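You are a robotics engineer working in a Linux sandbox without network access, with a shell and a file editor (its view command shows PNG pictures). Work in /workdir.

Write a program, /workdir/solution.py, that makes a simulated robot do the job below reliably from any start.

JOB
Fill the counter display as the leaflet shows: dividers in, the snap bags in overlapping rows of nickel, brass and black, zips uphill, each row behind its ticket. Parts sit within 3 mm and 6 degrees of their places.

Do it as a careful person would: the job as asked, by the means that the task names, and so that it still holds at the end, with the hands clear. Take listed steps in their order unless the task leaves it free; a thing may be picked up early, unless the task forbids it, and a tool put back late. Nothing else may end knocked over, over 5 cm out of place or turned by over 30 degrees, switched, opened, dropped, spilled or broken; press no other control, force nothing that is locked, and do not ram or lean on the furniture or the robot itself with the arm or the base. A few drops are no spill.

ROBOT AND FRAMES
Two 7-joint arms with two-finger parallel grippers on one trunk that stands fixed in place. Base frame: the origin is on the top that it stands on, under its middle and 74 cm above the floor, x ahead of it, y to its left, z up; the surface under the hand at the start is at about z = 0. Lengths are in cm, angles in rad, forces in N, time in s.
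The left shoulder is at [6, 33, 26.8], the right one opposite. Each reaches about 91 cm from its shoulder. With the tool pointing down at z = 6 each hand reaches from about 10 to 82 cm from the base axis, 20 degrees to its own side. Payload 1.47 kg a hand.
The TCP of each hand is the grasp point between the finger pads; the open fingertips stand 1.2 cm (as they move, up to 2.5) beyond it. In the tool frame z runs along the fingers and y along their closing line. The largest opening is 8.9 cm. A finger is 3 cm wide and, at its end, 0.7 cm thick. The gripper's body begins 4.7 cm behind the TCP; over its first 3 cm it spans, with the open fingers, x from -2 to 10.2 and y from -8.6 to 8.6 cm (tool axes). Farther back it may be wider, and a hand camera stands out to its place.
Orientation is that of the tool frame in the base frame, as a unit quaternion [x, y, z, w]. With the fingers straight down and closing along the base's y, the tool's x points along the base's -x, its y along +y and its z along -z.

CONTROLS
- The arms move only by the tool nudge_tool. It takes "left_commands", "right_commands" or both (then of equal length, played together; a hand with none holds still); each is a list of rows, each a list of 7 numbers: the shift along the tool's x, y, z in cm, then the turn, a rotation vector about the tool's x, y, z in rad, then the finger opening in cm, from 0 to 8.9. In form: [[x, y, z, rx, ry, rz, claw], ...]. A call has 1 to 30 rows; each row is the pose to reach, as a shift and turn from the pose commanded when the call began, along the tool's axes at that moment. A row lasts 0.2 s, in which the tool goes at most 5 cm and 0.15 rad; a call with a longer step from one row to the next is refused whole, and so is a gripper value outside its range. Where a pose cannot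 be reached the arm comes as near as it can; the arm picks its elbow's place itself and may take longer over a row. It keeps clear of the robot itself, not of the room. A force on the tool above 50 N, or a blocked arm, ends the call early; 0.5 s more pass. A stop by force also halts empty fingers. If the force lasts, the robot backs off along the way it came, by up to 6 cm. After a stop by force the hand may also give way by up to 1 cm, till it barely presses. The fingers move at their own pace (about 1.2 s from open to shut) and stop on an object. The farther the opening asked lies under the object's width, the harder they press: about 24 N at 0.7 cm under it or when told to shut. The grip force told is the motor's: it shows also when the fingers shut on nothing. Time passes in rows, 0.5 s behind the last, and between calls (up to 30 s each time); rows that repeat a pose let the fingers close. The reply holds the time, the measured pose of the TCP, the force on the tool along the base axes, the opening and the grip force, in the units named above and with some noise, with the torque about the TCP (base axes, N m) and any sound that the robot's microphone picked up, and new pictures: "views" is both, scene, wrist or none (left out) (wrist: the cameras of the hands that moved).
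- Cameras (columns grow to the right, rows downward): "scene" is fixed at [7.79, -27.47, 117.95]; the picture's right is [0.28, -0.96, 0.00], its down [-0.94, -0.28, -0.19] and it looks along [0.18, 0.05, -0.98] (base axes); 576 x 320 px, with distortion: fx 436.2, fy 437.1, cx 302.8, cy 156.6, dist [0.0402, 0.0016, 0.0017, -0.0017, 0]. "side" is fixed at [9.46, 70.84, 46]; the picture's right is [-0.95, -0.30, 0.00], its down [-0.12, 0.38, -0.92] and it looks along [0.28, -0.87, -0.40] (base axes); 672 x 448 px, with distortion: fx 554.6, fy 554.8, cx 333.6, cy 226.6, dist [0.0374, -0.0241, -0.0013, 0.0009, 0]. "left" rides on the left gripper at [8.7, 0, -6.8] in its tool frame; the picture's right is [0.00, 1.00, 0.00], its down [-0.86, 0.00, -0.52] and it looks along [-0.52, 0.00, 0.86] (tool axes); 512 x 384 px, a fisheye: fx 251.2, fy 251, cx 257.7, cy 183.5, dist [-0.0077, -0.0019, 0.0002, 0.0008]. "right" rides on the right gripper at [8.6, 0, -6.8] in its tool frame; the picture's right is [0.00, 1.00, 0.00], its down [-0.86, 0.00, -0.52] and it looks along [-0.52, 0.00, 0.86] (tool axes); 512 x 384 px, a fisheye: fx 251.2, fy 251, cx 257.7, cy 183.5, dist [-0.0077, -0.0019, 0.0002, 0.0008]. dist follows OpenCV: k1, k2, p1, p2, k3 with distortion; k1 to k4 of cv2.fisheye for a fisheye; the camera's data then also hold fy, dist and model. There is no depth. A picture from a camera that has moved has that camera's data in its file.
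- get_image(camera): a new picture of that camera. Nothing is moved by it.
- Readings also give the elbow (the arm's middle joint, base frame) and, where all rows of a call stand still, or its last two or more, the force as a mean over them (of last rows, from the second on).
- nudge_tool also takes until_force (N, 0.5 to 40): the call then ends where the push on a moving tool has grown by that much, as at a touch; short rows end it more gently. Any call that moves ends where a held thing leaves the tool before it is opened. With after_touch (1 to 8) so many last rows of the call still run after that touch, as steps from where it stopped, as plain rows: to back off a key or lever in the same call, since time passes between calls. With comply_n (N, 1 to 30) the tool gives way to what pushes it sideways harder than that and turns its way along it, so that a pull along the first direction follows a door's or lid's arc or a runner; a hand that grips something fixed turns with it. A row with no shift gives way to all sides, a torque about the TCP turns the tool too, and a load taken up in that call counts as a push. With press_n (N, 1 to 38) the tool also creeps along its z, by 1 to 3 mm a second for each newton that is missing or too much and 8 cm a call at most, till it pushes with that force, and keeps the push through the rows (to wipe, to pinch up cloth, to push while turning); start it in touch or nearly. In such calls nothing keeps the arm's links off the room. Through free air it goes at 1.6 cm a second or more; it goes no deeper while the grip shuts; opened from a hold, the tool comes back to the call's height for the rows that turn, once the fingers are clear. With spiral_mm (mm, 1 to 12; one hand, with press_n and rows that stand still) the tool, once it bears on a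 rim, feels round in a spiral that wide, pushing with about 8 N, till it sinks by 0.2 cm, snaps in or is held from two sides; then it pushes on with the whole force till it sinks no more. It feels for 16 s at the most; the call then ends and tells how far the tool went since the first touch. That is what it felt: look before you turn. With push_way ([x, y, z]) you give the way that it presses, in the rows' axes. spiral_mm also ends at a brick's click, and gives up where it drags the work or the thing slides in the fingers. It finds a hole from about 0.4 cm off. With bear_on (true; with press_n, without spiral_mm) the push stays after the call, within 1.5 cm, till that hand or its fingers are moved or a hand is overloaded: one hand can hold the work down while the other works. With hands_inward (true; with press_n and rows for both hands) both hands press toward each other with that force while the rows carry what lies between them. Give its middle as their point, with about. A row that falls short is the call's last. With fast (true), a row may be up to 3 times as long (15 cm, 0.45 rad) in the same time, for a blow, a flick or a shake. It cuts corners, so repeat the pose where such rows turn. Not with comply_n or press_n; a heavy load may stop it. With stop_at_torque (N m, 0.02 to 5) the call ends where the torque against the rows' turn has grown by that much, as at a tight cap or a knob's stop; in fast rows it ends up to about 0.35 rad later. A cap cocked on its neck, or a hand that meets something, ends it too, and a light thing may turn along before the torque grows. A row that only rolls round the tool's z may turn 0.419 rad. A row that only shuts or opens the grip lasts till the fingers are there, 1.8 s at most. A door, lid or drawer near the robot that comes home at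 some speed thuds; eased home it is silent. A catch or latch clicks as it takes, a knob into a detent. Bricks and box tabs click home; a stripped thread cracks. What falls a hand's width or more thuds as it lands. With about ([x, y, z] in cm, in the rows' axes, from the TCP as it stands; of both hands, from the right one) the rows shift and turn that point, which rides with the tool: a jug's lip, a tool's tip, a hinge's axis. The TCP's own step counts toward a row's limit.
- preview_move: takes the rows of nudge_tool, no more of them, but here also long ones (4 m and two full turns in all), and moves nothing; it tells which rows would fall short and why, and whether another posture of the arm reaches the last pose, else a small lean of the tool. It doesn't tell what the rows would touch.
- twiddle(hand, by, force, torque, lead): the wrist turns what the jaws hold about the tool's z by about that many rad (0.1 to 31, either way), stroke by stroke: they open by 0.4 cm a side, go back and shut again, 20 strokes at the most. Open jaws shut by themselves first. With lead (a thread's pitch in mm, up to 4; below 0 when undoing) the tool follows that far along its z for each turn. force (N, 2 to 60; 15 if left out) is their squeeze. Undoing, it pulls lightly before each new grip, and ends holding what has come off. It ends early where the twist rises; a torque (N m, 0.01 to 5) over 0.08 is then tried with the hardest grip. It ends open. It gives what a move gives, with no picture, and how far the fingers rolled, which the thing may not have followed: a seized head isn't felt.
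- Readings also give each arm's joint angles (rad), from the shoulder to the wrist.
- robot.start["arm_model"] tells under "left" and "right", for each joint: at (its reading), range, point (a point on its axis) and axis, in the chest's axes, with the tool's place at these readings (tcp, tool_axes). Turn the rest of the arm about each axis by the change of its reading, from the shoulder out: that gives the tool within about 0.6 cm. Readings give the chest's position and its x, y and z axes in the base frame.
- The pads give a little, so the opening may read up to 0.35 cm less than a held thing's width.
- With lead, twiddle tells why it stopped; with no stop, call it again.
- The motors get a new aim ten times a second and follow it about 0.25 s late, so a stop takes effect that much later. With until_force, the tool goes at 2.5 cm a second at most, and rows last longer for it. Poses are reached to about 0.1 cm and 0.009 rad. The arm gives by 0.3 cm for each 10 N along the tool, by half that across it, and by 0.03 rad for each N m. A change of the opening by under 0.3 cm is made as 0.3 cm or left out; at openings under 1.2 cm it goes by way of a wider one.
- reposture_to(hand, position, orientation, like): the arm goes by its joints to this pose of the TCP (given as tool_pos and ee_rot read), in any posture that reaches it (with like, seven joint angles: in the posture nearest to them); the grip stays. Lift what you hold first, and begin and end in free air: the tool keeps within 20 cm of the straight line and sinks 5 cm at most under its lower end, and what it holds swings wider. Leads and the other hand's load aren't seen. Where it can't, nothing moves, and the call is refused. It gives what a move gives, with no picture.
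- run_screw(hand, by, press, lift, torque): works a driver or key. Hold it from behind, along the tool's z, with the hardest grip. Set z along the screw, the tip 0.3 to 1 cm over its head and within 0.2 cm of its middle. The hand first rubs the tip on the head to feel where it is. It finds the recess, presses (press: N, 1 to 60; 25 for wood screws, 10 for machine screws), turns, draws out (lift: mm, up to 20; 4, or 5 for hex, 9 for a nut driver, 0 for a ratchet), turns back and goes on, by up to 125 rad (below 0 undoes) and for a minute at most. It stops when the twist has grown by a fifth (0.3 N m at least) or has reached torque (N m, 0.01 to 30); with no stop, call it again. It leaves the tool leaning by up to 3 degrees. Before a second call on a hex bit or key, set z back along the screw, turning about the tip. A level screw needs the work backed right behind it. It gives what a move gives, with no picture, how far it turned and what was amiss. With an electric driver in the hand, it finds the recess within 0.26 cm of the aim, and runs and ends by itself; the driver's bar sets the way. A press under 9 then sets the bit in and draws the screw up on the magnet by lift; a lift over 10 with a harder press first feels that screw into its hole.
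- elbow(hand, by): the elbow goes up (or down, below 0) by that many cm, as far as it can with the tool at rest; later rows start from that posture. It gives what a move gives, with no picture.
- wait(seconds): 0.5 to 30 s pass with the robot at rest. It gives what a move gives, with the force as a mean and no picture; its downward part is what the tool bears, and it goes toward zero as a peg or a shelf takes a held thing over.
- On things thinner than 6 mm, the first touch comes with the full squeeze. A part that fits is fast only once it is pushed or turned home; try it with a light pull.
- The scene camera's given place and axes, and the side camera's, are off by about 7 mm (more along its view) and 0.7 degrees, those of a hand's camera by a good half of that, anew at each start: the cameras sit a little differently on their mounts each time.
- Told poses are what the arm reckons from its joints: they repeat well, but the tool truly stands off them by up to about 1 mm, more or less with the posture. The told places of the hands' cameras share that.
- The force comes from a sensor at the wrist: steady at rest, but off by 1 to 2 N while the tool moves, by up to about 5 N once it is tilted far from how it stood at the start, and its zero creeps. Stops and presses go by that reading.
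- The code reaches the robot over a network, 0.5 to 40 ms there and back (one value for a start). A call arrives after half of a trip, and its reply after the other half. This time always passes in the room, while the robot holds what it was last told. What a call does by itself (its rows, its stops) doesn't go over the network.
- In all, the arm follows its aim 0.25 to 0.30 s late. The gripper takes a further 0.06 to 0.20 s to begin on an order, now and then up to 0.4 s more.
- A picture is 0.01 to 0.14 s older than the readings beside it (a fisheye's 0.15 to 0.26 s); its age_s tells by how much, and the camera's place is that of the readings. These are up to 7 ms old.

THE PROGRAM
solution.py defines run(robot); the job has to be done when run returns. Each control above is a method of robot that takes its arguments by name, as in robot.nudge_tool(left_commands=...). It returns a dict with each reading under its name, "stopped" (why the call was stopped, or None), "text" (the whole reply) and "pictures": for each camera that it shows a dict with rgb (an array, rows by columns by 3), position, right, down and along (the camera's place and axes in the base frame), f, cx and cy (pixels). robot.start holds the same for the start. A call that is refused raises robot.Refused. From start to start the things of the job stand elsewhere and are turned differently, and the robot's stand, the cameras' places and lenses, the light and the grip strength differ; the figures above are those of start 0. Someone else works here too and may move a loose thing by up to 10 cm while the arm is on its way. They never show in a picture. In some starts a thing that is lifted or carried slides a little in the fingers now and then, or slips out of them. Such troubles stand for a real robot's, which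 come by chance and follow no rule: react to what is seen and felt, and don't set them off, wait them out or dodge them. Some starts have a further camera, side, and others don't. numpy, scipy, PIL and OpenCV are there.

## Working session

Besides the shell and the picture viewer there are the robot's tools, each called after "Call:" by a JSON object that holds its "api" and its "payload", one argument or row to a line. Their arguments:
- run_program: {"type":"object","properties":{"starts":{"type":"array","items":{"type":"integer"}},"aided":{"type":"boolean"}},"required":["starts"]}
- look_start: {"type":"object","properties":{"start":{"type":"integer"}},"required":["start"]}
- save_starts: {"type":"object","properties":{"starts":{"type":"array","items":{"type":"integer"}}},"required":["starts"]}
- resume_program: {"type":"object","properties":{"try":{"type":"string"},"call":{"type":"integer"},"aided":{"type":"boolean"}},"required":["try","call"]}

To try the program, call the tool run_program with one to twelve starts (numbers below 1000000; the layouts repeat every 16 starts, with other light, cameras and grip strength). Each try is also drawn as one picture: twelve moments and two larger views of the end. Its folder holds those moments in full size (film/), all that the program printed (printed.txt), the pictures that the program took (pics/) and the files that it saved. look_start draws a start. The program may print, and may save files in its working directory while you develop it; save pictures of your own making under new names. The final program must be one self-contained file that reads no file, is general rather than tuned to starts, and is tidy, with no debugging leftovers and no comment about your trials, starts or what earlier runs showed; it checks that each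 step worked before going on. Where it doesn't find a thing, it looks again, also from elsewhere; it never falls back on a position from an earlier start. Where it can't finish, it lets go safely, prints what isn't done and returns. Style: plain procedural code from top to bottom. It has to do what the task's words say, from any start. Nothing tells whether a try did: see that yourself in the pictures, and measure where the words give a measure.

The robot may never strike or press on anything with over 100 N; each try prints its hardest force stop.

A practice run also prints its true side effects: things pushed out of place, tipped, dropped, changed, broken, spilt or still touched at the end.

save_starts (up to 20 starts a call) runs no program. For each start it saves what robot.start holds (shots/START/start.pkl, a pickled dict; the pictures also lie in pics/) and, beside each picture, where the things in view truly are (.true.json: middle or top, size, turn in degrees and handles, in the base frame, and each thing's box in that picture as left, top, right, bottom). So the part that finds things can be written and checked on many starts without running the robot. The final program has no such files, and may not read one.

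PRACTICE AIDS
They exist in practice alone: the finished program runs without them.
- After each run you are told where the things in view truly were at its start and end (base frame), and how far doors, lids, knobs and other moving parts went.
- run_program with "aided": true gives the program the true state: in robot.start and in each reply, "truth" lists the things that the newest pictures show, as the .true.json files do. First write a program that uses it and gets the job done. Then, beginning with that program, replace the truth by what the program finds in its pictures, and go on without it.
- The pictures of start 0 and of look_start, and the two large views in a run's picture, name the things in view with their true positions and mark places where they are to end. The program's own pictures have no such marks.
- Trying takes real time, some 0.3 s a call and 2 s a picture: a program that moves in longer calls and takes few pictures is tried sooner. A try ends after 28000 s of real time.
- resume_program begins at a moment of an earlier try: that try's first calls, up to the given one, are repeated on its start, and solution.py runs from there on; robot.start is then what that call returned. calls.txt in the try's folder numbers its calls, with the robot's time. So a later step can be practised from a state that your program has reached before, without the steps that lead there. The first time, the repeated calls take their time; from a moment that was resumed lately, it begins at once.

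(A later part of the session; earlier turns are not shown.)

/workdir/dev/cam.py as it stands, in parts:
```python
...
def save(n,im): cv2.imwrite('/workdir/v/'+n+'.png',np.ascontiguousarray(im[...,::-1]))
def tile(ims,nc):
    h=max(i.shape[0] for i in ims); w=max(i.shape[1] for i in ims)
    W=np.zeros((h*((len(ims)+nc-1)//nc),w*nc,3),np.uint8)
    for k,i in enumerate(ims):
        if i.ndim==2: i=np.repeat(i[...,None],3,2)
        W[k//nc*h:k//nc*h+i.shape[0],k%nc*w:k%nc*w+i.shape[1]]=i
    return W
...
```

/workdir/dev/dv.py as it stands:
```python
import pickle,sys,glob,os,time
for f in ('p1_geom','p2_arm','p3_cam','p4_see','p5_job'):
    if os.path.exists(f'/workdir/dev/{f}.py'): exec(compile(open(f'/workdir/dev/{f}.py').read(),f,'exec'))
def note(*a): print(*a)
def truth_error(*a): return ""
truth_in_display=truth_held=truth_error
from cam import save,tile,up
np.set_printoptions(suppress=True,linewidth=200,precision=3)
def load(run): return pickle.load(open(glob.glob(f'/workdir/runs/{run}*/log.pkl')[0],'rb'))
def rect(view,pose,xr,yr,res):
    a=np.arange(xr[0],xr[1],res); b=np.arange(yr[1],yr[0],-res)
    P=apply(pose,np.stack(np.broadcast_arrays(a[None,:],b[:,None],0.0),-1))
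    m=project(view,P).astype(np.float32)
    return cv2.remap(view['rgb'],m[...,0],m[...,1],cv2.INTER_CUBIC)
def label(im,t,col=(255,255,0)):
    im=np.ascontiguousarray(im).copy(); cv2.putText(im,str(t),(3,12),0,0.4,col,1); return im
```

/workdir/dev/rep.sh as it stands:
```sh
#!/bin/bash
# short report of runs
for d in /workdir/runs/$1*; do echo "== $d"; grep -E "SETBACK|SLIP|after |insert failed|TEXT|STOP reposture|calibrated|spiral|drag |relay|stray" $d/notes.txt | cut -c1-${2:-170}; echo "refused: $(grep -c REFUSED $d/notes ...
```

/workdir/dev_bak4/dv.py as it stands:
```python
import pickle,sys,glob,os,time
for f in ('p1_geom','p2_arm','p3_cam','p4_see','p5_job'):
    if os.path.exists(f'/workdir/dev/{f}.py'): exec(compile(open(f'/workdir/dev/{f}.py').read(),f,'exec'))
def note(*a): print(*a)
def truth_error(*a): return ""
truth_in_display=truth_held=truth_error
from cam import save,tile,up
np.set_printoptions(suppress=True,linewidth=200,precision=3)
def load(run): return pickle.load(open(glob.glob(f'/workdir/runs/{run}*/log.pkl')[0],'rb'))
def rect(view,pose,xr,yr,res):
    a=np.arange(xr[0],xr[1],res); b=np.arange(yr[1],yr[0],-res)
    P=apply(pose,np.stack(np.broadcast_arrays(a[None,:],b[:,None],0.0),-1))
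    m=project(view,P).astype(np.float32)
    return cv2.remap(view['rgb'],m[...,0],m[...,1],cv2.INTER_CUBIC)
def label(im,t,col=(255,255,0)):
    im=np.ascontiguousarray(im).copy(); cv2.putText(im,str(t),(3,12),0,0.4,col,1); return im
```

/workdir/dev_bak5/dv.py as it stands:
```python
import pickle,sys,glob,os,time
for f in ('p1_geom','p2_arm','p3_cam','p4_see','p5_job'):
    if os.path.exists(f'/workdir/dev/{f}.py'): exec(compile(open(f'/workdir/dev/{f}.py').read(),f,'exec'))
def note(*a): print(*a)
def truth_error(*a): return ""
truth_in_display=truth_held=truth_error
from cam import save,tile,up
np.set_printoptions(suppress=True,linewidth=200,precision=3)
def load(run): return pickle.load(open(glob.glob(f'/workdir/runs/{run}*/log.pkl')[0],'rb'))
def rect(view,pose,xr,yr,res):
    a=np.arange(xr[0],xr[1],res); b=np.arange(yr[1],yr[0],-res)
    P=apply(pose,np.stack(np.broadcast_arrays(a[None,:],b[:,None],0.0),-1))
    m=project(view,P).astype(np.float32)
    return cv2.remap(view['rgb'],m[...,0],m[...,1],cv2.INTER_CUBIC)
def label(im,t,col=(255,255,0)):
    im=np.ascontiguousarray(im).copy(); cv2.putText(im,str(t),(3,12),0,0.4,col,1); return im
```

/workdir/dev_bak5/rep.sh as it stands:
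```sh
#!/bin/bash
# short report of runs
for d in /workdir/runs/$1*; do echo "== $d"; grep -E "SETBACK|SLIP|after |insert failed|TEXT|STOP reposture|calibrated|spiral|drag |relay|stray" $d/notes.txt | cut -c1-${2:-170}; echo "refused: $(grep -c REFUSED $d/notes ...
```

```bash
cd /workdir && for d in runs/029*; do echo == $d; grep -E "pinch|hand-over|GAVE UP|DROP|lower short|held|stands high|seated|STOP" $d/notes.txt | cut -c1-200; done; dev/rep.sh 029_start83 | tail -20
```

```text
== runs/029_start64
[8|59] DROP 0.3 [ 45.47 -39.73  14.30]
[15|118]   lower short 0.42 [0.7, 0.4, 1.1]
[15|120]   lower short 0.43 [0.3, 0.5, 1.0]
[15|122]   pinched 0.4309164031521564 2.8 16.2 [0.3, 0.1, 0.1]
[15|137]   hand-over True True 0.32 [-0.3, 3.3, 0.3] [([49.6, -46.9, 2.7], -22.0, 0), ([31.7, 0.8, 16.4], -62.0, 45)]
[16|148]   held 1.00 18 [-0.01 -0.01  0.01] [ 0.00 -0.07  0.31] 0.28 TRUE [ 0.10 -0.05  0.01] tilt 0
[17|150]   held 1.00 18 [-0.00 -0.01  0.01] [ 0.00 -0.07  0.30] 0.28 TRUE [ 0.10 -0.04  0.05] tilt 0
[17|156]   lower short 0.07 [-0.9, -0.1, 0.4]
[17|162]   lower short 0.78 [0.2, -0.2, 1.5]
[17|163]   lower short 0.76 [-0.5, 0.2, 1.8]
[17|163]   stands high by -0.04
[18|166]   seated TRUE [-4.09  0.96  2.90] yaw -0 tilt 0
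[18|166] STOP reposture_to stopped (left hand): the force on the tool passed its limit at 50 N (the readings are from after the stop); the commanded pose is now the measured one
[20|194] DROP 0.0 [ 38.45 -39.77  13.45]
[31|248]   lower short 3.18 [0.3, 0.2, 0.1]
[35|278]   lower short 0.59 [-0.4, 0.1, 1.5]
[35|280]   lower short 0.58 [0.3, 0.3, 1.4]
[35|282]   pinch missed 0.5845313804104713 5.56
[35|285] GAVE UP no brass ticket can be found and brought to its place
== runs/029_start65
[8|52] DROP 0.6 [ 39.48 -32.00  14.30]
[15|110]   lower short 2.08 [0.2, -0.6, 0.3]
[15|111]   lower short 2.11 [0.1, -0.4, 0.8]
[15|112]   pinch missed 2.113026417375343 4.16
[18|134]   lower short 2.06 [0.0, -0.4, 0.8]
[18|136]   lower short 2.06 [-0.3, -0.8, 0.9]
[18|136]   pinch missed 2.0613127694133433 4.16
[21|160]   lower short 2.05 [0.1, -0.4, 0.9]
[21|161]   lower short 2.07 [0.1, -0.4, 0.9]
[21|162]   pinch missed 2.0747458722858 4.16
[21|164] GAVE UP no divider can be found and brought to its place
[23|186] DROP 0.6 [ 34.51 -27.46  13.45]
[26|208]   lower short 2.54 [0.0, -0.5, 1.0]
[26|209]   lower short 2.54 [0.0, 0.0, 0.9]
[26|210]   pinch missed 2.539459720511769 7.4
[29|231]   lower short 2.66 [0.0, 0.2, -0.2]
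[29|232]   lower short 2.63 [0.0, 0.2, -0.4]
[29|233]   pinch missed 2.6270217350507234 7.4
[32|254]   lower short 2.62 [-0.2, 0.1, 0.8]
[32|255]   lower short 2.60 [-0.3, 0.0, 1.1]
[32|255]   pinch missed 2.598097360007831 7.4
[32|257] GAVE UP no brass ticket can be found and brought to its place
== runs/029_start66
[8|57] DROP 0.0 [ 48.52 -46.93  14.30]
[15|111]   lower short 1.19 [0.1, 0.1, 0.6]
[15|112]   lower short 1.19 [0.5, 0.2, 0.5]
[15|114]   pinch missed 1.1916553784123671 2.28
[18|138]   lower short 1.27 [-0.7, 0.1, 1.2]
[18|139]   lower short 1.27 [-0.6, 0.2, 1.1]
[18|141]   pinch missed 1.2693165370154218 2.31
[21|162]   lower short 1.19 [-0.2, 0.2, 1.0]
[21|163]   lower short 1.19 [-0.5, 0.1, 0.7]
[21|165]   pinch missed 1.1877880508920895 2.31
[21|168] GAVE UP no divider can be found and brought to its place
[23|186] DROP 0.6 [ 34.59 -25.92  13.45]
[26|208]   lower short 0.31 [-0.7, -0.8, 1.6]
[26|209]   lower short 0.34 [-0.7, -1.3, 0.7]
[26|212]   pinched 0.34111809940907145 6.05 15.9 [-0.2, -1.2, 3.4]
[26|227]   hand-over True True 0.2 [1.8, 3.3, 0.0] [([32.0, 0.4, 15.9], -1.0, 44)]
[27|240]   held 1.00 3 [-0.19  0.03  0.00] [-0.02  0.00  0.22] 0.2 TRUE [-0.05 -0.02  0.18] tilt 1
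[28|242]   held 1.00 3 [-0.25 -0.01  0.00] [ 0.03 -0.00 -0.09] 0.2 TRUE [-0.11 -0.03  0.21] tilt 1
[28|246]   lower short 0.96 [-0.7, 0.4, 0.3]
[28|247]   lower short 0.95 [-0.2, 0.0, 0.2]
[28|247] STOP nudge_tool stopped in row 2 (left hand): it sank and bears again, or is held from two sides; the commanded pose is now the measured one
[28|258]   lower short 0.79 [0.2, -0.1, 0.9]
[28|259]   lower short 0.80 [-0.1, 0.1, 1.0]
[28|259]   stands high by -0.00
[29|262]   seated TRUE [ -0.19 -10.49   2.40] yaw -1 tilt 0
== runs/029_start68
[8|54] DROP 0.3 [ 36.69 -37.69  14.30]
[15|110]   pinched 8.881784197001252e-16 2.81 12.1 [0.0, 0.0, 0.3]
[15|127]   hand-over True True 0.31 [0.0, -0.6, 0.8] [([31.9, 0.6, 16.6], 90.0, 46), ([44.6, -45.7, 2.7], 11.0, 0)]
[16|139]   held 1.00 18 [-0.00 -0.03 -0.00] [ 0.00  0.01 -0.17] 0.29 TRUE [-0.17 -0.02 -0.11] tilt 0
[17|141]   held 1.00 18 [-0.00 -0.03 -0.00] [ 0.00  0.01 -0.19] 0.29 TRUE [-0.15 -0.01 -0.09] tilt 0
[17|146]   lower short 2.07 [-0.3, 0.1, -0.2]
[17|148]   lower short 0.19 [-0.1, -0.3, 0.9]
[17|154]   lower short 0.79 [-0.3, -0.2, 1.0]
[17|155]   lower short 0.76 [-0.3, 0.7, 1.8]
[17|155]   stands high by -0.04
[18|158]   seated TRUE [4.09 0.84 2.90] yaw -179 tilt 0
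[20|186] DROP 0.6 [ 30.26 -32.39  13.45]
[58|366]   pinched -1.3322676295501878e-15 6.05 17.5 [-1.5, -0.3, 8.0]
[58|366] STOP nudge_tool stopped in row 4 (right hand): the held thing left the tool; the commanded pose is now the measured one
[70|426]   pinch missed 1.3322676295501878e-15 5.64
[73|439] GAVE UP no nickel ticket can be found and brought to its place
== runs/029_start69
[8|58] DROP 0.0 [ 42.98 -45.00  14.30]
[15|116]   lower short 1.67 [-0.5, 0.2, 0.8]
[15|117]   lower short 1.67 [-0.6, 0.0, 0.8]
[15|118]   pinch missed 1.671224908158822 4.19
[18|141]   lower short 1.64 [-0.3, 0.0, 0.8]
[18|142]   lower short 1.64 [0.2, 0.0, 0.8]
[18|143]   pinch missed 1.6357944447504047 4.16
[21|163]   lower short 1.72 [-0.5, -0.3, 1.3]
[21|164]   lower short 1.71 [-0.7, 0.5, 0.6]
[21|165]   pinch missed 1.7147304269176895 4.16
[21|167] GAVE UP no divider can be found and brought to its place
[23|185] DROP 0.3 [ 32.63 -34.47  13.75]
[38|293]   lower short 0.48 [-0.6, 0.0, 0.3]
[38|294]   lower short 0.45 [-0.9, -0.2, 0.7]
[38|297]   pinched 0.45464893478577073 5.76 11.2 [-1.5, -0.6, 8.5]
[38|297] STOP nudge_tool stopped in row 3 (right hand): the held thing left the tool; the commanded pose is now the measured one
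[54|376]   lower short 3.20 [-0.1, 0.3, 0.2]
[54|377]   lower short 3.20 [-0.6, 0.4, 0.6]
[54|378]   pinch missed 3.198724885058348 7.36
[54|380] GAVE UP no brass ticket can be found and brought to its place
== runs/029_start71
[8|56] DROP 0.0 [ 41.62 -48.67  14.30]
[19|127]   lower short 0.73 [-1.4, -0.3, 1.1]
[19|128]   lower short 0.49 [-1.4, -0.5, 1.6]
[19|130]   pinch missed 0.4865009546968775 2.31
[22|154]   lower short 0.72 [-1.5, -0.1, 0.8]
[22|156]   lower short 0.69 [-1.5, -0.2, 1.0]
[22|157]   pinch missed 0.6854585430854074 2.28
[25|179]   lower short 0.64 [-1.8, 0.0, 1.3]
[25|180]   lower short 0.50 [-1.0, 0.5, 2.0]
[25|182]   pinch missed 0.49963453164820404 2.38
[25|185] GAVE UP no divider can be found and brought to its place
[31|219] DROP 0.0 [ 33.10 -39.70  13.75]
[34|244]   lower short 0.55 [-1.0, 0.2, 1.8]
[34|245]   lower short 0.52 [-0.9, 0.7, 1.7]
[34|247]   pinch missed 0.5227166434588946 5.35
[37|273]   lower short 0.52 [-1.1, 0.7, 1.4]
[37|274]   lower short 0.51 [-0.7, 0.4, 1.5]
[37|276]   pinch missed 0.510092364624843 5.61
[40|298]   lower short 1.13 [-0.9, 0.5, 0.7]
[40|299]   lower short 1.12 [0.1, -0.3, 1.0]
[40|301]   pinch missed 1.117336128049152 5.54
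[40|305] GAVE UP no brass ticket can be found and brought to its place
== runs/029_start74
[8|56] DROP 0.3 [ 36.95 -40.24  14.30]
[15|110]   lower short 5.05 [0.0, 0.6, 1.0]
[15|111]   lower short 5.05 [-0.1, 0.4, 0.6]
[15|112]   pinch missed 5.054139328106011 4.16
[18|132]   lower short 3.22 [0.1, 0.4, 1.5]
[18|133]   lower short 3.22 [0.3, 0.3, 1.1]
[18|133]   pinch missed 3.223462703139839 4.16
[21|153]   lower short 5.07 [-0.2, 0.4, 1.2]
[21|154]   lower short 5.07 [0.0, -0.1, 1.0]
[21|155]   pinch missed 5.066623724489656 4.16
[21|156] GAVE UP no divider can be found and brought to its place
[23|176] DROP 0.3 [ 30.80 -45.29  13.45]
[26|204]   lower short 1.29 [0.1, -0.2, 0.8]
[26|205]   lower short 1.28 [0.0, 0.2, 1.3]
[26|207]   pinch missed 1.2828905854023476 5.52
[29|229]   lower short 1.23 [0.2, 0.0, 1.9]
[29|230]   lower short 1.21 [-0.3, 0.2, 1.7]
[29|232]   pinch missed 1.2075149414033899 5.56
[32|259]   lower short 1.43 [0.1, -0.3, 1.3]
[32|260]   lower short 1.45 [-0.2, -0.4, 1.8]
[32|262]   pinch missed 1.452775134591744 5.6
[32|265] GAVE UP no nickel ticket can be found and brought to its place
== runs/029_start83
[8|56] DROP 0.3 [36.13 34.84 14.30]
[17|104] GAVE UP no divider can be found and brought to its place
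[19|124] DROP 0.0 [27.95 33.80 13.45]
[30|206] GAVE UP no brass ticket can be found and brought to its place
[17|104] SETBACK the fallen divider is out of reach
[19|126] SETBACK the brass ticket slipped out of the fingers
[19|126] SLIP brass ticket tool [27.88 33.83 13.45] lifts 2
[19|126]    after scene [('brass ticket', [27.9, 33.8, 3.4], -90.0, 0)]
[19|126]    after left [('brass ticket', [27.9, 33.8, 3.4], -90.0, 0)]
[20|130]   stray? ['0.82 (19,36)']
[22|144]   stray level 0.94 [18.95 35.80  0.60] -3.0
[22|144]   stray fit 0.56 27 [18.97 35.74  1.38] [-0.05 -0.04  1.00] 6.0 0.27713227 0.28778058 [([27.9, 33.8, 3.4], -90.0, 0)]
[22|144] SETBACK the fallen brass ticket is out of reach
[23|147]   stray? ['0.99 (19,36)', '0.34 (29,34)']
[25|175]   stray level 0.97 [19.27 35.73  0.60] -1.0
[25|175]   stray fit 0.48 23 [18.94 35.80  1.25] [-0.01  0.02  1.00] 4.0 0.30462253 0.29091495 [([27.9, 33.8, 3.4], -90.0, 0)]
[27|183]   stray level 0.68 [28.74 34.33  2.60] 89.0
[27|183]   stray fit 0.71 34 [28.26 33.78  2.39] [ 0.72 -0.01  0.70] 90.0 0.06612532 0.26944286 [([27.9, 33.8, 3.4], -90.0, 0)]
[27|183] SETBACK the fallen brass ticket is out of reach
[28|186]   stray? ['0.80 (19,36)']
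[30|206]   stray level 0.91 [18.35 35.75  0.60] -179.0
[30|206]   stray fit 0.61 28 [19.02 35.65  1.27] [-0.02 -0.04  1.00] -177.0 0.3173972 0.28633797 [([27.9, 33.8, 3.4], -90.0, 0)]
[30|206] SETBACK the fallen brass ticket is out of reach
refused: 33
```

```bash
cd /workdir/dev && cat > t40.py <<'E'
from dv import *
ims=[]
for s,idx in ((66,(9,10,11)),(65,(9,10,11)),(69,(9,10,11)),(74,(9,10,11))):
    L=load('029_start%d'%s)
    for i in idx: ims.append(label(L[i]['view']['rgb'],'%d %d'%(s,i)))
save('t40',tile(ims,3))
E
sed -n 1,60p cam.py | grep -n "def " ; python3 t40.py; ls ../runs/029_start66 ../runs/029_start66/film; grep -n "" ../v/truth.txt | head -60
```

```text
2:def project(c,P):
15:def plane(c,o,u,v,ur,vr,res):
21:def save(n,im): cv2.imwrite('/workdir/v/'+n+'.png',np.ascontiguousarray(im[...,::-1]))
22:def tile(ims,nc):
29:def up(im,f): return cv2.resize(im,None,fx=f,fy=f,interpolation=cv2.INTER_CUBIC)
30:def ray(c,px):
38:def grid(im,ur,vr,res,step=1.0,col=(255,255,0)):
47:def frame(yaw):
../runs/029_start66:
calls.txt
film
film.png
log.pkl
notes.txt
pics
printed.txt
solution.py
st.pkl

../runs/029_start66/film:
00_0s.png
01_16s.png
02_35s.png
03_53s.png
04_66s.png
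05_85s.png
06_111s.png
07_134s.png
08_163s.png
09_189s.png
10_225s.png
11_262s.png
1:--- 0 L [38.98, -3.86, 33.3] [0.0, 1.0, 0.0, 0.0] R [6.82, -73.05, 34.04] [0.0, 1.0, 0.0, 0.0] chest [-0.01, 0.0, 26.8] scene [  7.79 -27.47 117.95] (320, 576, 3) (384, 512, 3) 251.2 fisheye
2:    black snap bag [19.7, -47.9, 0.9] [5.1, 8.8, 1.7] -93.0 1 [-0.1, 1.8]
3:    black snap bag [20.9, 9.1, 0.9] [5.1, 8.8, 1.7] -74.0 1 [-0.1, 1.8]
4:    black snap bag [44.1, 18.7, 0.9] [5.1, 8.8, 1.7] -73.0 1 [-0.1, 1.8]
5:    black ticket [36.5, -48.2, 2.2] [6.0, 0.2, 3.6] -98.0 0 [0.4, 4.0]
6:    brass snap bag [24.5, 18.8, 0.9] [5.1, 8.8, 1.7] -117.0 1 [-0.1, 1.8]
7:    brass snap bag [25.9, -40.8, 0.9] [5.1, 8.8, 1.7] 90.0 1 [-0.1, 1.8]
8:    brass snap bag [37.9, 0.6, 0.9] [5.1, 8.8, 1.7] -91.0 1 [-0.1, 1.8]
9:    brass ticket [37.6, -40.5, 2.2] [6.0, 0.2, 3.6] -98.0 0 [0.4, 4.0]
10:    counter display [28.5, -19.9, 2.3] [25.0, 22.7, 4.6] -80.0 0 [0.0, 4.6]
11:    counter display leaflet [58.6, -11.0, 13.3] [42.0, 19.3, 26.5] -98.0 0 [0.0, 26.5]
12:    nickel snap bag [15.8, -56.4, 0.9] [5.1, 8.8, 1.7] -79.0 1 [-0.1, 1.8]
13:    nickel snap bag [22.3, 0.0, 0.9] [5.1, 8.8, 1.7] -80.0 1 [-0.1, 1.8]
14:    nickel snap bag [38.5, 9.4, 0.9] [5.1, 8.8, 1.7] -94.0 1 [-0.1, 1.8]
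15:    nickel ticket [35.4, -55.9, 2.2] [6.0, 0.2, 3.6] -98.0 0 [0.4, 4.0]
16:    row divider [49.6, -46.9, 2.7] [0.3, 20.0, 4.6] -22.0 0 [0.4, 5.0]
17:    row divider [53.0, -48.3, 2.7] [0.3, 20.0, 4.6] -22.0 0 [0.4, 5.0]
18:--- 1 L [46.28, -0.18, 28.92] [0.0, 1.0, 0.0, 0.0] R [36.29, -44.99, 35.17] [0.0, 1.0, 0.0, 0.001] chest [0.01, -0.02, 26.8] scene [-15.91 -33.39 141.37] (320, 576, 3) (384, 512, 3) 251.2 fisheye
19:    black snap bag [21.9, -47.7, 0.9] [5.1, 8.8, 1.7] -91.0 1 [-0.1, 1.8]
20:    black snap bag [21.9, 10.2, 0.9] [5.1, 8.8, 1.7] -87.0 1 [-0.1, 1.8]
21:    black snap bag [36.7, 17.9, 0.9] [5.1, 8.8, 1.7] -17.0 1 [-0.1, 1.8]
22:    black ticket [33.9, -48.3, 2.2] [6.0, 0.2, 3.6] -84.0 0 [0.4, 4.0]
23:    brass snap bag [16.8, 17.5, 0.9] [5.1, 8.8, 1.7] -92.0 1 [-0.1, 1.8]
24:    brass snap bag [22.0, -40.8, 0.9] [5.1, 8.8, 1.7] -88.0 1 [-0.1, 1.8]
25:    brass snap bag [40.4, 0.0, 0.9] [5.1, 8.8, 1.7] -85.0 1 [-0.1, 1.8]
26:    brass ticket [33.0, -40.5, 2.2] [6.0, 0.2, 3.6] -84.0 0 [0.4, 4.0]
27:    counter display [35.8, -19.7, 2.3] [25.0, 22.7, 4.6] 19.0 0 [0.0, 4.6]
28:    counter display leaflet [66.0, -19.9, 13.3] [42.0, 19.3, 26.5] -86.0 0 [0.0, 26.5]
29:    nickel snap bag [18.9, -56.4, 0.9] [5.1, 8.8, 1.7] -98.0 1 [-0.1, 1.8]
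30:    nickel snap bag [19.0, 0.8, 0.9] [5.1, 8.8, 1.7] -96.0 1 [-0.1, 1.8]
31:    nickel snap bag [37.6, 8.6, 0.9] [5.1, 8.8, 1.7] -88.0 1 [-0.1, 1.8]
32:    nickel ticket [34.8, -56.0, 2.2] [6.0, 0.2, 3.6] -84.0 0 [0.4, 4.0]
33:    row divider [45.9, -50.6, 2.7] [0.3, 20.0, 4.6] -3.0 0 [0.4, 5.0]
34:    row divider [49.5, -50.8, 2.7] [0.3, 20.0, 4.6] -3.0 0 [0.4, 5.0]
35:--- 2 L [45.88, -6.2, 22.46] [0.0, 1.0, 0.0, 0.0] R [6.83, -73.0, 32.96] [0.0, 1.0, 0.001, 0.0] chest [0.01, -0.01, 26.82] scene [  3.51 -45.28 111.96] (320, 576, 3) (384, 512, 3) 251.2 fisheye
36:    black snap bag [18.6, 4.6, 0.9] [5.1, 8.8, 1.7] -75.0 1 [-0.1, 1.8]
37:    black snap bag [22.2, -46.1, 0.9] [5.1, 8.8, 1.7] -125.0 1 [-0.1, 1.8]
38:    black snap bag [37.9, 16.5, 0.9] [5.1, 8.8, 1.7] -123.0 1 [-0.1, 1.8]
39:    black ticket [33.4, -45.2, 2.2] [6.0, 0.2, 3.6] -86.0 0 [0.4, 4.0]
40:    brass snap bag [17.5, 16.5, 0.9] [5.1, 8.8, 1.7] -103.0 1 [-0.1, 1.8]
41:    brass snap bag [21.2, -36.8, 0.9] [5.1, 8.8, 1.7] -84.0 1 [-0.1, 1.8]
42:    brass snap bag [34.3, -0.7, 0.9] [5.1, 8.8, 1.7] -91.0 1 [-0.1, 1.8]
43:    brass ticket [33.0, -37.4, 2.2] [6.0, 0.2, 3.6] -86.0 0 [0.4, 4.0]
44:    counter display [35.9, -18.2, 2.3] [25.0, 22.7, 4.6] -172.0 0 [0.0, 4.6]
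45:    counter display leaflet [64.1, -12.3, 13.3] [42.0, 19.3, 26.5] -88.0 0 [0.0, 26.5]
46:    nickel snap bag [14.7, -9.3, 0.9] [5.1, 8.8, 1.7] -113.0 1 [-0.1, 1.8]
47:    nickel snap bag [19.9, -57.7, 0.9] [5.1, 8.8, 1.7] -78.0 1 [-0.1, 1.8]
48:    nickel snap bag [47.1, 6.9, 0.9] [5.1, 8.8, 1.7] -98.0 1 [-0.1, 1.8]
49:    nickel ticket [33.9, -53.0, 2.2] [6.0, 0.2, 3.6] -86.0 0 [0.4, 4.0]
50:    row divider [46.1, -48.2, 2.7] [0.3, 20.0, 4.6] 31.0 0 [0.4, 5.0]
51:    row divider [49.2, -46.4, 2.7] [0.3, 20.0, 4.6] 31.0 0 [0.4, 5.0]
52:--- 3 L [6.83, 73.07, 30.39] [0.0, 1.0, 0.0, 0.0] R [46.19, 2.88, 29.82] [0.0, 1.0, 0.0, 0.0] chest [0.0, -0.01, 26.78] scene [ 29.06  20.88 151.19] (320, 576, 3) (384, 512, 3) 251.2 fisheye
53:    black snap bag [15.1, 83.0, 0.9] [5.1, 8.8, 1.7] -94.0 1 [-0.1, 1.8]
54:    black snap bag [18.0, 26.2, 0.9] [5.1, 8.8, 1.7] -106.0 1 [-0.1, 1.8]
55:    black snap bag [41.9, 91.4, 0.9] [5.1, 8.8, 1.7] 102.0 1 [-0.1, 1.8]
56:    black snap cap [33.2, 2.4, 0.9] [2.1, 2.1, 0.9] -90.0 0 [0.4, 1.3]
57:    black ticket [28.5, 27.0, 2.2] [6.0, 0.2, 3.6] -90.0 0 [0.4, 4.0]
58:    brass snap bag [11.8, 93.4, 0.9] [5.1, 8.8, 1.7] -132.0 1 [-0.1, 1.8]
59:    brass snap bag [19.8, 35.7, 0.9] [5.1, 8.8, 1.7] -95.0 1 [-0.1, 1.8]
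60:    brass snap bag [34.1, 74.3, 0.9] [5.1, 8.8, 1.7] -97.0 1 [-0.1, 1.8]
```

View /workdir/v/t40.png

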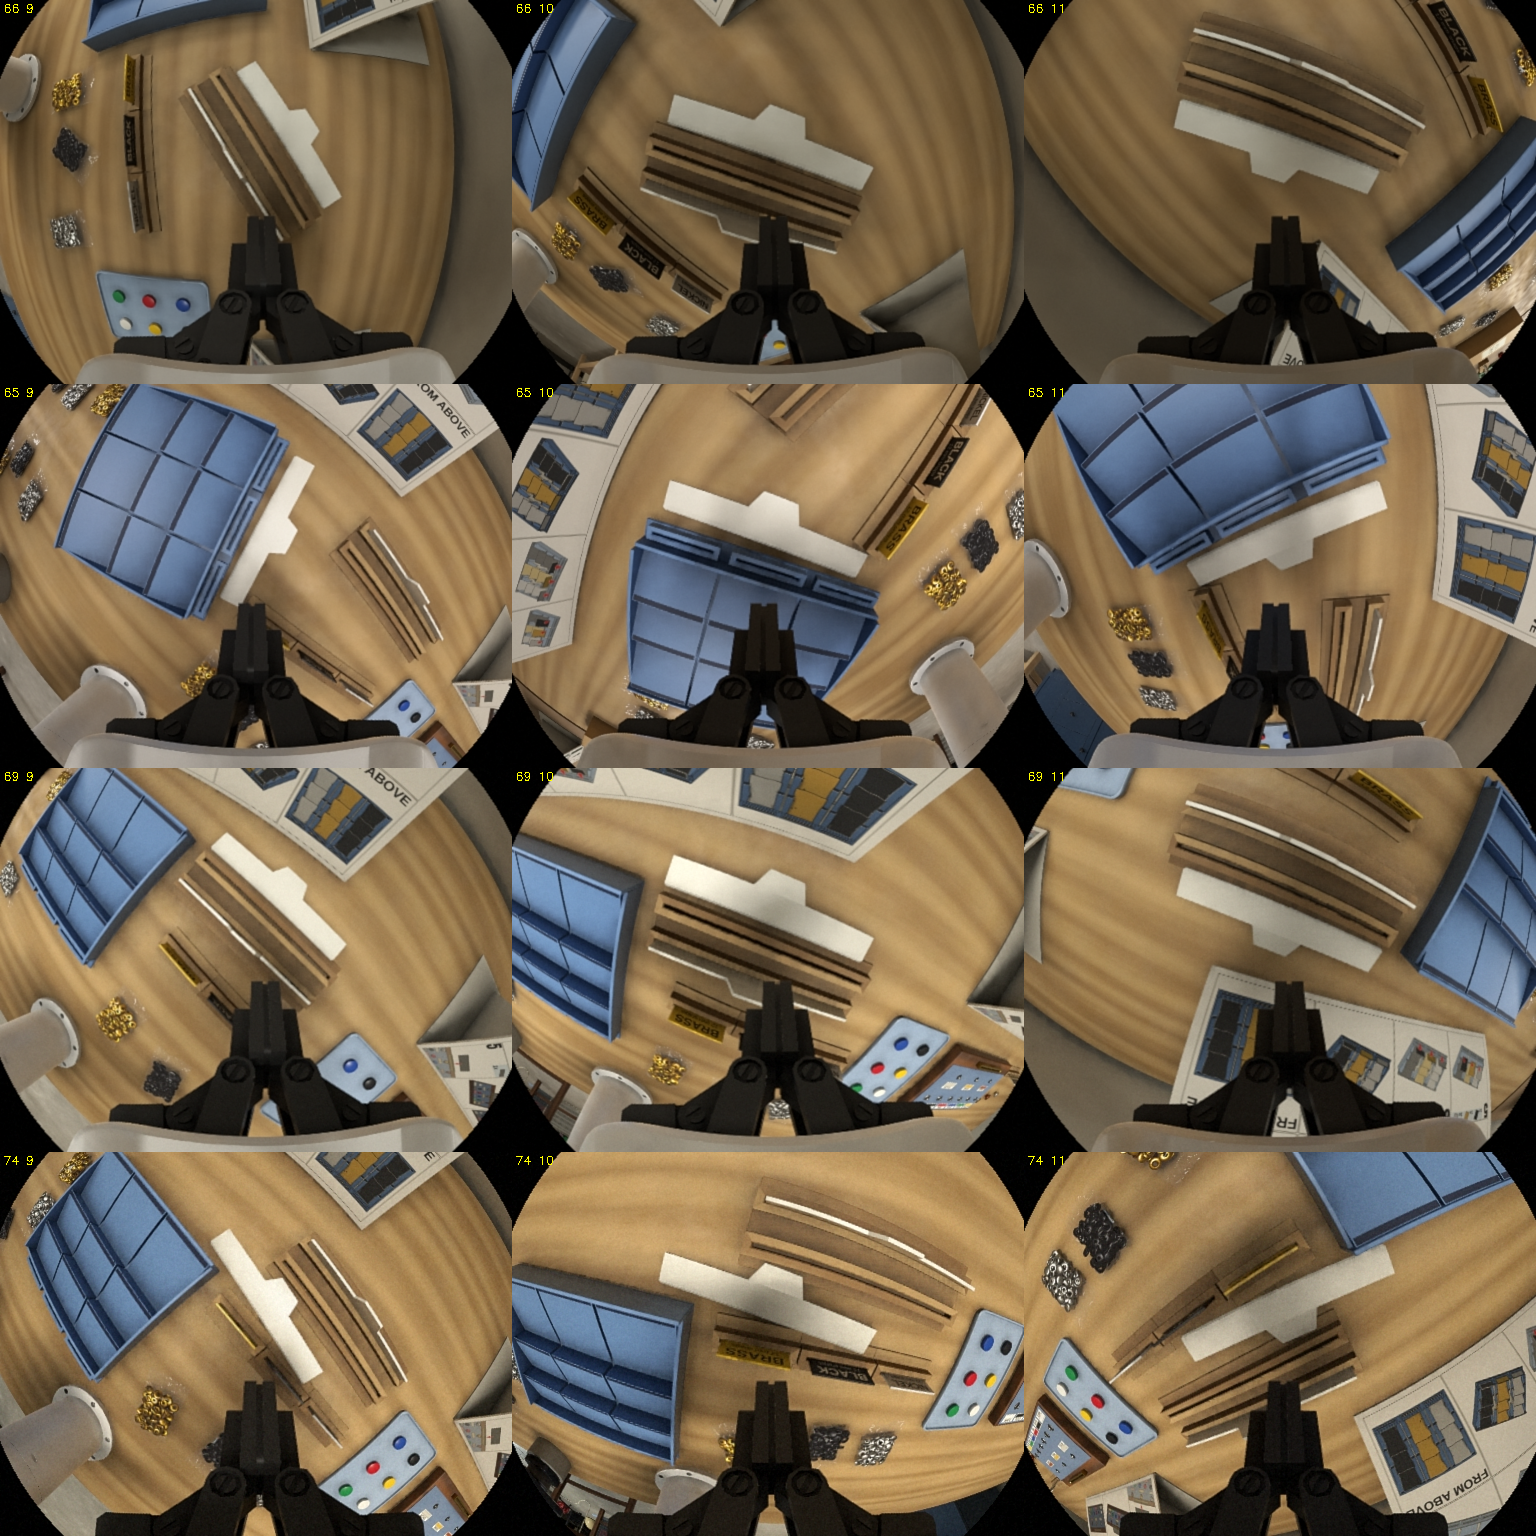

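```bash
cd /workdir && grep -E "SLIP|after scene|left the tool" runs/0{1,2}[0-8]_*/notes.txt runs/01[0-9]_*/printed.txt runs/02[0-4]_*/printed.txt 2>/dev/null | cut -c1-260 | sort -u | head -40; grep -n -B6 -A6 "SLIP" runs/028_start55/notes.txt | cut -c1-200 | head -40; python3 - <<'E'
import json,glob
T=json.load(open(glob.glob('/workdir/shots/0/pics/*scene*.true.json')[0]))
T=T if isinstance(T,list) else T.get('things',T)
for t in T: print({k:v for k,v in t.items() if k!='box'})
E
```

```text
runs/012_start4/notes.txt:[29|184] STOP reposture_to stopped (right hand): the held thing left the tool; the commanded pose is now the measured one
runs/015_start13/notes.txt:[143|997] STOP nudge_tool stopped in row 3 (right hand): the held thing left the tool; the commanded pose is now the measured one
runs/015_start13/notes.txt:[21|134] STOP nudge_tool stopped in row 16 (right hand): the held thing left the tool; the commanded pose is now the measured one
runs/015_start13/notes.txt:[95|665] STOP nudge_tool stopped in row 3 (right hand): the held thing left the tool; the commanded pose is now the measured one
runs/015_start3/notes.txt:[15|171] STOP reposture_to stopped (left hand): the held thing left the tool; the commanded pose is now the measured one
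runs/015_start3/notes.txt:[235|1586] STOP nudge_tool stopped in row 3 (left hand): the held thing left the tool; the commanded pose is now the measured one
runs/018_start26/notes.txt:[82|552] STOP reposture_to stopped (right hand): the held thing left the tool; the commanded pose is now the measured one
runs/018_start26/notes.txt:[82|554]    after scene [('black ticket', [33.0, -48.6, 1.7], -111.0, 90)]
runs/018_start26/notes.txt:[82|554] SLIP black ticket tool [ 32.80 -40.82  13.62] lifts 14
runs/022_start22/notes.txt:[70|568] STOP nudge_tool stopped in row 3 (right hand): the held thing left the tool; the commanded pose is now the measured one
runs/022_start22/notes.txt:[70|570]    after scene [('nickel ticket', [32.9, -56.7, 2.2], -89.0, 0)]
runs/022_start22/notes.txt:[70|570] SLIP nickel ticket tool [ 32.91 -56.87   6.65] lifts 14
runs/027_start36/notes.txt:[46|383] STOP reposture_to stopped (right hand): the held thing left the tool; the commanded pose is now the measured one
runs/027_start36/notes.txt:[46|384]    after scene [('brass snap bag', [22.5, 17.3, 0.9], -81.0, 1), ('brass snap bag', [27.5, -26.0, 3.2], 180.0, 22), ('brass snap bag', [27.5, -20.2, 3.2], 180.0, 21)]
runs/027_start36/notes.txt:[46|384] SLIP brass bag tool [23.69 14.74 13.62] lifts 10
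runs/028_start55/notes.txt:[13|95] STOP nudge_tool stopped in row 3 (right hand): the held thing left the tool; the commanded pose is now the measured one
runs/028_start55/notes.txt:[13|96]    after scene [('row divider', [36.7, -48.2, 1.3], -180.0, 108), ('row divider', [32.0, -14.2, 2.9], 97.0, 0), ('divider rest', [40.8, -48.0, 0.8], -90.0, 0)]
runs/028_start55/notes.txt:[13|96] SLIP divider tool [ 38.97 -47.40  13.30] lifts 2
runs/028_start55/notes.txt:[20|140]    after scene [('row divider', [36.7, -48.2, 1.3], -180.0, 108), ('row divider', [32.0, -14.2, 2.9], 97.0, 0)]
runs/028_start55/notes.txt:[20|140] SLIP divider tool [ 32.17 -22.44   9.64] lifts 3
21-[12|81]   plate 1.00 22 [ 39.02 -47.98   0.10] err [ 0.02 -0.02] 0.1
22-[12|81] divider at [ 39.02 -47.98   0.00] plan ('right', array([ 0.00,  0.00, -1.00]), array([-0.41, -0.21,  0.00,  2.58,  0.00,  0.77,  1.16]))
23-[13|88]   plate 1.00 24 [ 39.01 -48.07   0.05] err [-0.07 -0.01] 0.1
24-[13|94]   gripped 0.29 19.5 [-0.3, 0.2, -0.3]
25-[13|95] STOP nudge_tool stopped in row 3 (right hand): the held thing left the tool; the commanded pose is now the measured one
26-[13|96] SETBACK the divider slipped out of the fingers
27:[13|96] SLIP divider tool [ 38.97 -47.40  13.30] lifts 2
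28-[13|96]    after scene [('row divider', [36.7, -48.2, 1.3], -180.0, 108), ('row divider', [32.0, -14.2, 2.9], 97.0, 0), ('divider rest', [40.8, -48.0, 0.8], -90.0, 0)]
29-[13|96]    after right [('row divider', [36.7, -48.2, 1.3], -180.0, 108), ('row divider', [32.0, -14.2, 2.9], 97.0, 0), ('divider rest', [40.8, -48.0, 0.8], -90.0, 0)]
30-[14|100]   plate 0.83 15 [ 33.25 -49.33  -0.00] err [ 1.13 -3.45] 0.1
31-[15|103]   plate 0.95 20 [ 33.48 -49.21   0.07] err [ 1.01 -3.22] 0.0
32-[15|103] divider at [ 33.48 -49.21   0.00] plan ('right', array([ 0.00,  0.00, -1.00]), array([-0.51, -0.38,  0.00,  2.72,  0.00,  0.79,  1.06]))
33-[16|107]   plate 0.54 13 [ 33.51 -48.91  -0.00] err [ 0.71 -3.19] 0.1
--
42-[20|128]   held 0.44 12 [ 0.84 -0.22 -1.19] [0.04 0.01 0.28] 0.2 TRUE [-0.15 -8.18 -5.37] tilt 0
43-[20|128]   end [0.04]
44-[20|128]   display 1.00 [ 31.52 -18.35   0.06] -83.4
45-[20|134]   lower short 0.06 [0.3, -0.3, 1.0]
46-[20|139]   stands high by -0.80
47-[20|140] SETBACK the divider has slipped over
48:[20|140] SLIP divider tool [ 32.17 -22.44   9.64] lifts 3
49-[20|140]    after scene [('row divider', [36.7, -48.2, 1.3], -180.0, 108), ('row divider', [32.0, -14.2, 2.9], 97.0, 0)]
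50-[20|140]    after right [('row divider', [36.7, -48.2, 1.3], -180.0, 108), ('row divider', [32.0, -14.2, 2.9], 97.0, 0)]
51-[21|146]   plate 0.46 11 [ 33.23 -49.23   0.00] err [ 1.03 -3.47] 2.0
52-[21|146]   plate 0.28 5 [ 42.68 -48.72  -0.00] err [0.52 5.98] -32.5
53-[21|146]   plate 0.29 7 [ 47.30 -44.37   0.00] err [-3.83 10.60] -86.4
54-[22|149] sweep (0, 0) ['0.60 (14,-38)']
{'name': 'counter display', 'centre': [28.5, -19.9, 2.3], 'size': [25.0, 22.7, 4.6], 'yaw': -80.0, 'tilt': 0, 'foot_top_z': [0.0, 4.6]}
{'name': 'nickel snap bag', 'centre': [22.3, 0.0, 0.9], 'size': [5.1, 8.8, 1.7], 'yaw': -80.0, 'tilt': 1, 'foot_top_z': [-0.1, 1.8]}
{'name': 'nickel snap bag', 'centre': [38.5, 9.4, 0.9], 'size': [5.1, 8.8, 1.7], 'yaw': -94.0, 'tilt': 1, 'foot_top_z': [-0.1, 1.8]}
{'name': 'nickel snap bag', 'centre': [15.8, -56.4, 0.9], 'size': [5.1, 8.8, 1.7], 'yaw': -79.0, 'tilt': 1, 'foot_top_z': [-0.1, 1.8]}
{'name': 'brass snap bag', 'centre': [24.5, 18.8, 0.9], 'size': [5.1, 8.8, 1.7], 'yaw': -117.0, 'tilt': 1, 'foot_top_z': [-0.1, 1.8]}
{'name': 'brass snap bag', 'centre': [37.9, 0.6, 0.9], 'size': [5.1, 8.8, 1.7], 'yaw': -91.0, 'tilt': 1, 'foot_top_z': [-0.1, 1.8]}
{'name': 'brass snap bag', 'centre': [25.9, -40.8, 0.9], 'size': [5.1, 8.8, 1.7], 'yaw': 90.0, 'tilt': 1, 'foot_top_z': [-0.1, 1.8]}
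{'name': 'black snap bag', 'centre': [20.9, 9.1, 0.9], 'size': [5.1, 8.8, 1.7], 'yaw': -74.0, 'tilt': 1, 'foot_top_z': [-0.1, 1.8]}
{'name': 'black snap bag', 'centre': [44.1, 18.7, 0.9], 'size': [5.1, 8.8, 1.7], 'yaw': -73.0, 'tilt': 1, 'foot_top_z': [-0.1, 1.8]}
{'name': 'black snap bag', 'centre': [19.7, -47.9, 0.9], 'size': [5.1, 8.8, 1.7], 'yaw': -93.0, 'tilt': 1, 'foot_top_z': [-0.1, 1.8]}
{'name': 'row divider', 'centre': [49.6, -46.9, 2.7], 'size': [0.3, 20.0, 4.6], 'yaw': -22.0, 'tilt': 0, 'foot_top_z': [0.4, 5.0]}
{'name': 'row divider', 'centre': [53.0, -48.3, 2.7], 'size': [0.3, 20.0, 4.6], 'yaw': -22.0, 'tilt': 0, 'foot_top_z': [0.4, 5.0]}
{'name': 'nickel ticket', 'centre': [35.4, -55.9, 2.2], 'size': [6.0, 0.2, 3.6], 'yaw': -98.0, 'tilt': 0, 'foot_top_z': [0.4, 4.0]}
{'name': 'brass ticket', 'centre': [37.6, -40.5, 2.2], 'size': [6.0, 0.2, 3.6], 'yaw': -98.0, 'tilt': 0, 'foot_top_z': [0.4, 4.0]}
{'name': 'black ticket', 'centre': [36.5, -48.2, 2.2], 'size': [6.0, 0.2, 3.6], 'yaw': -98.0, 'tilt': 0, 'foot_top_z': [0.4, 4.0]}
{'name': 'counter display leaflet', 'centre': [58.6, -11.0, 13.3], 'size': [42.0, 19.3, 26.5], 'yaw': -98.0, 'tilt': 0, 'foot_top_z': [0.0, 26.5]}
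```

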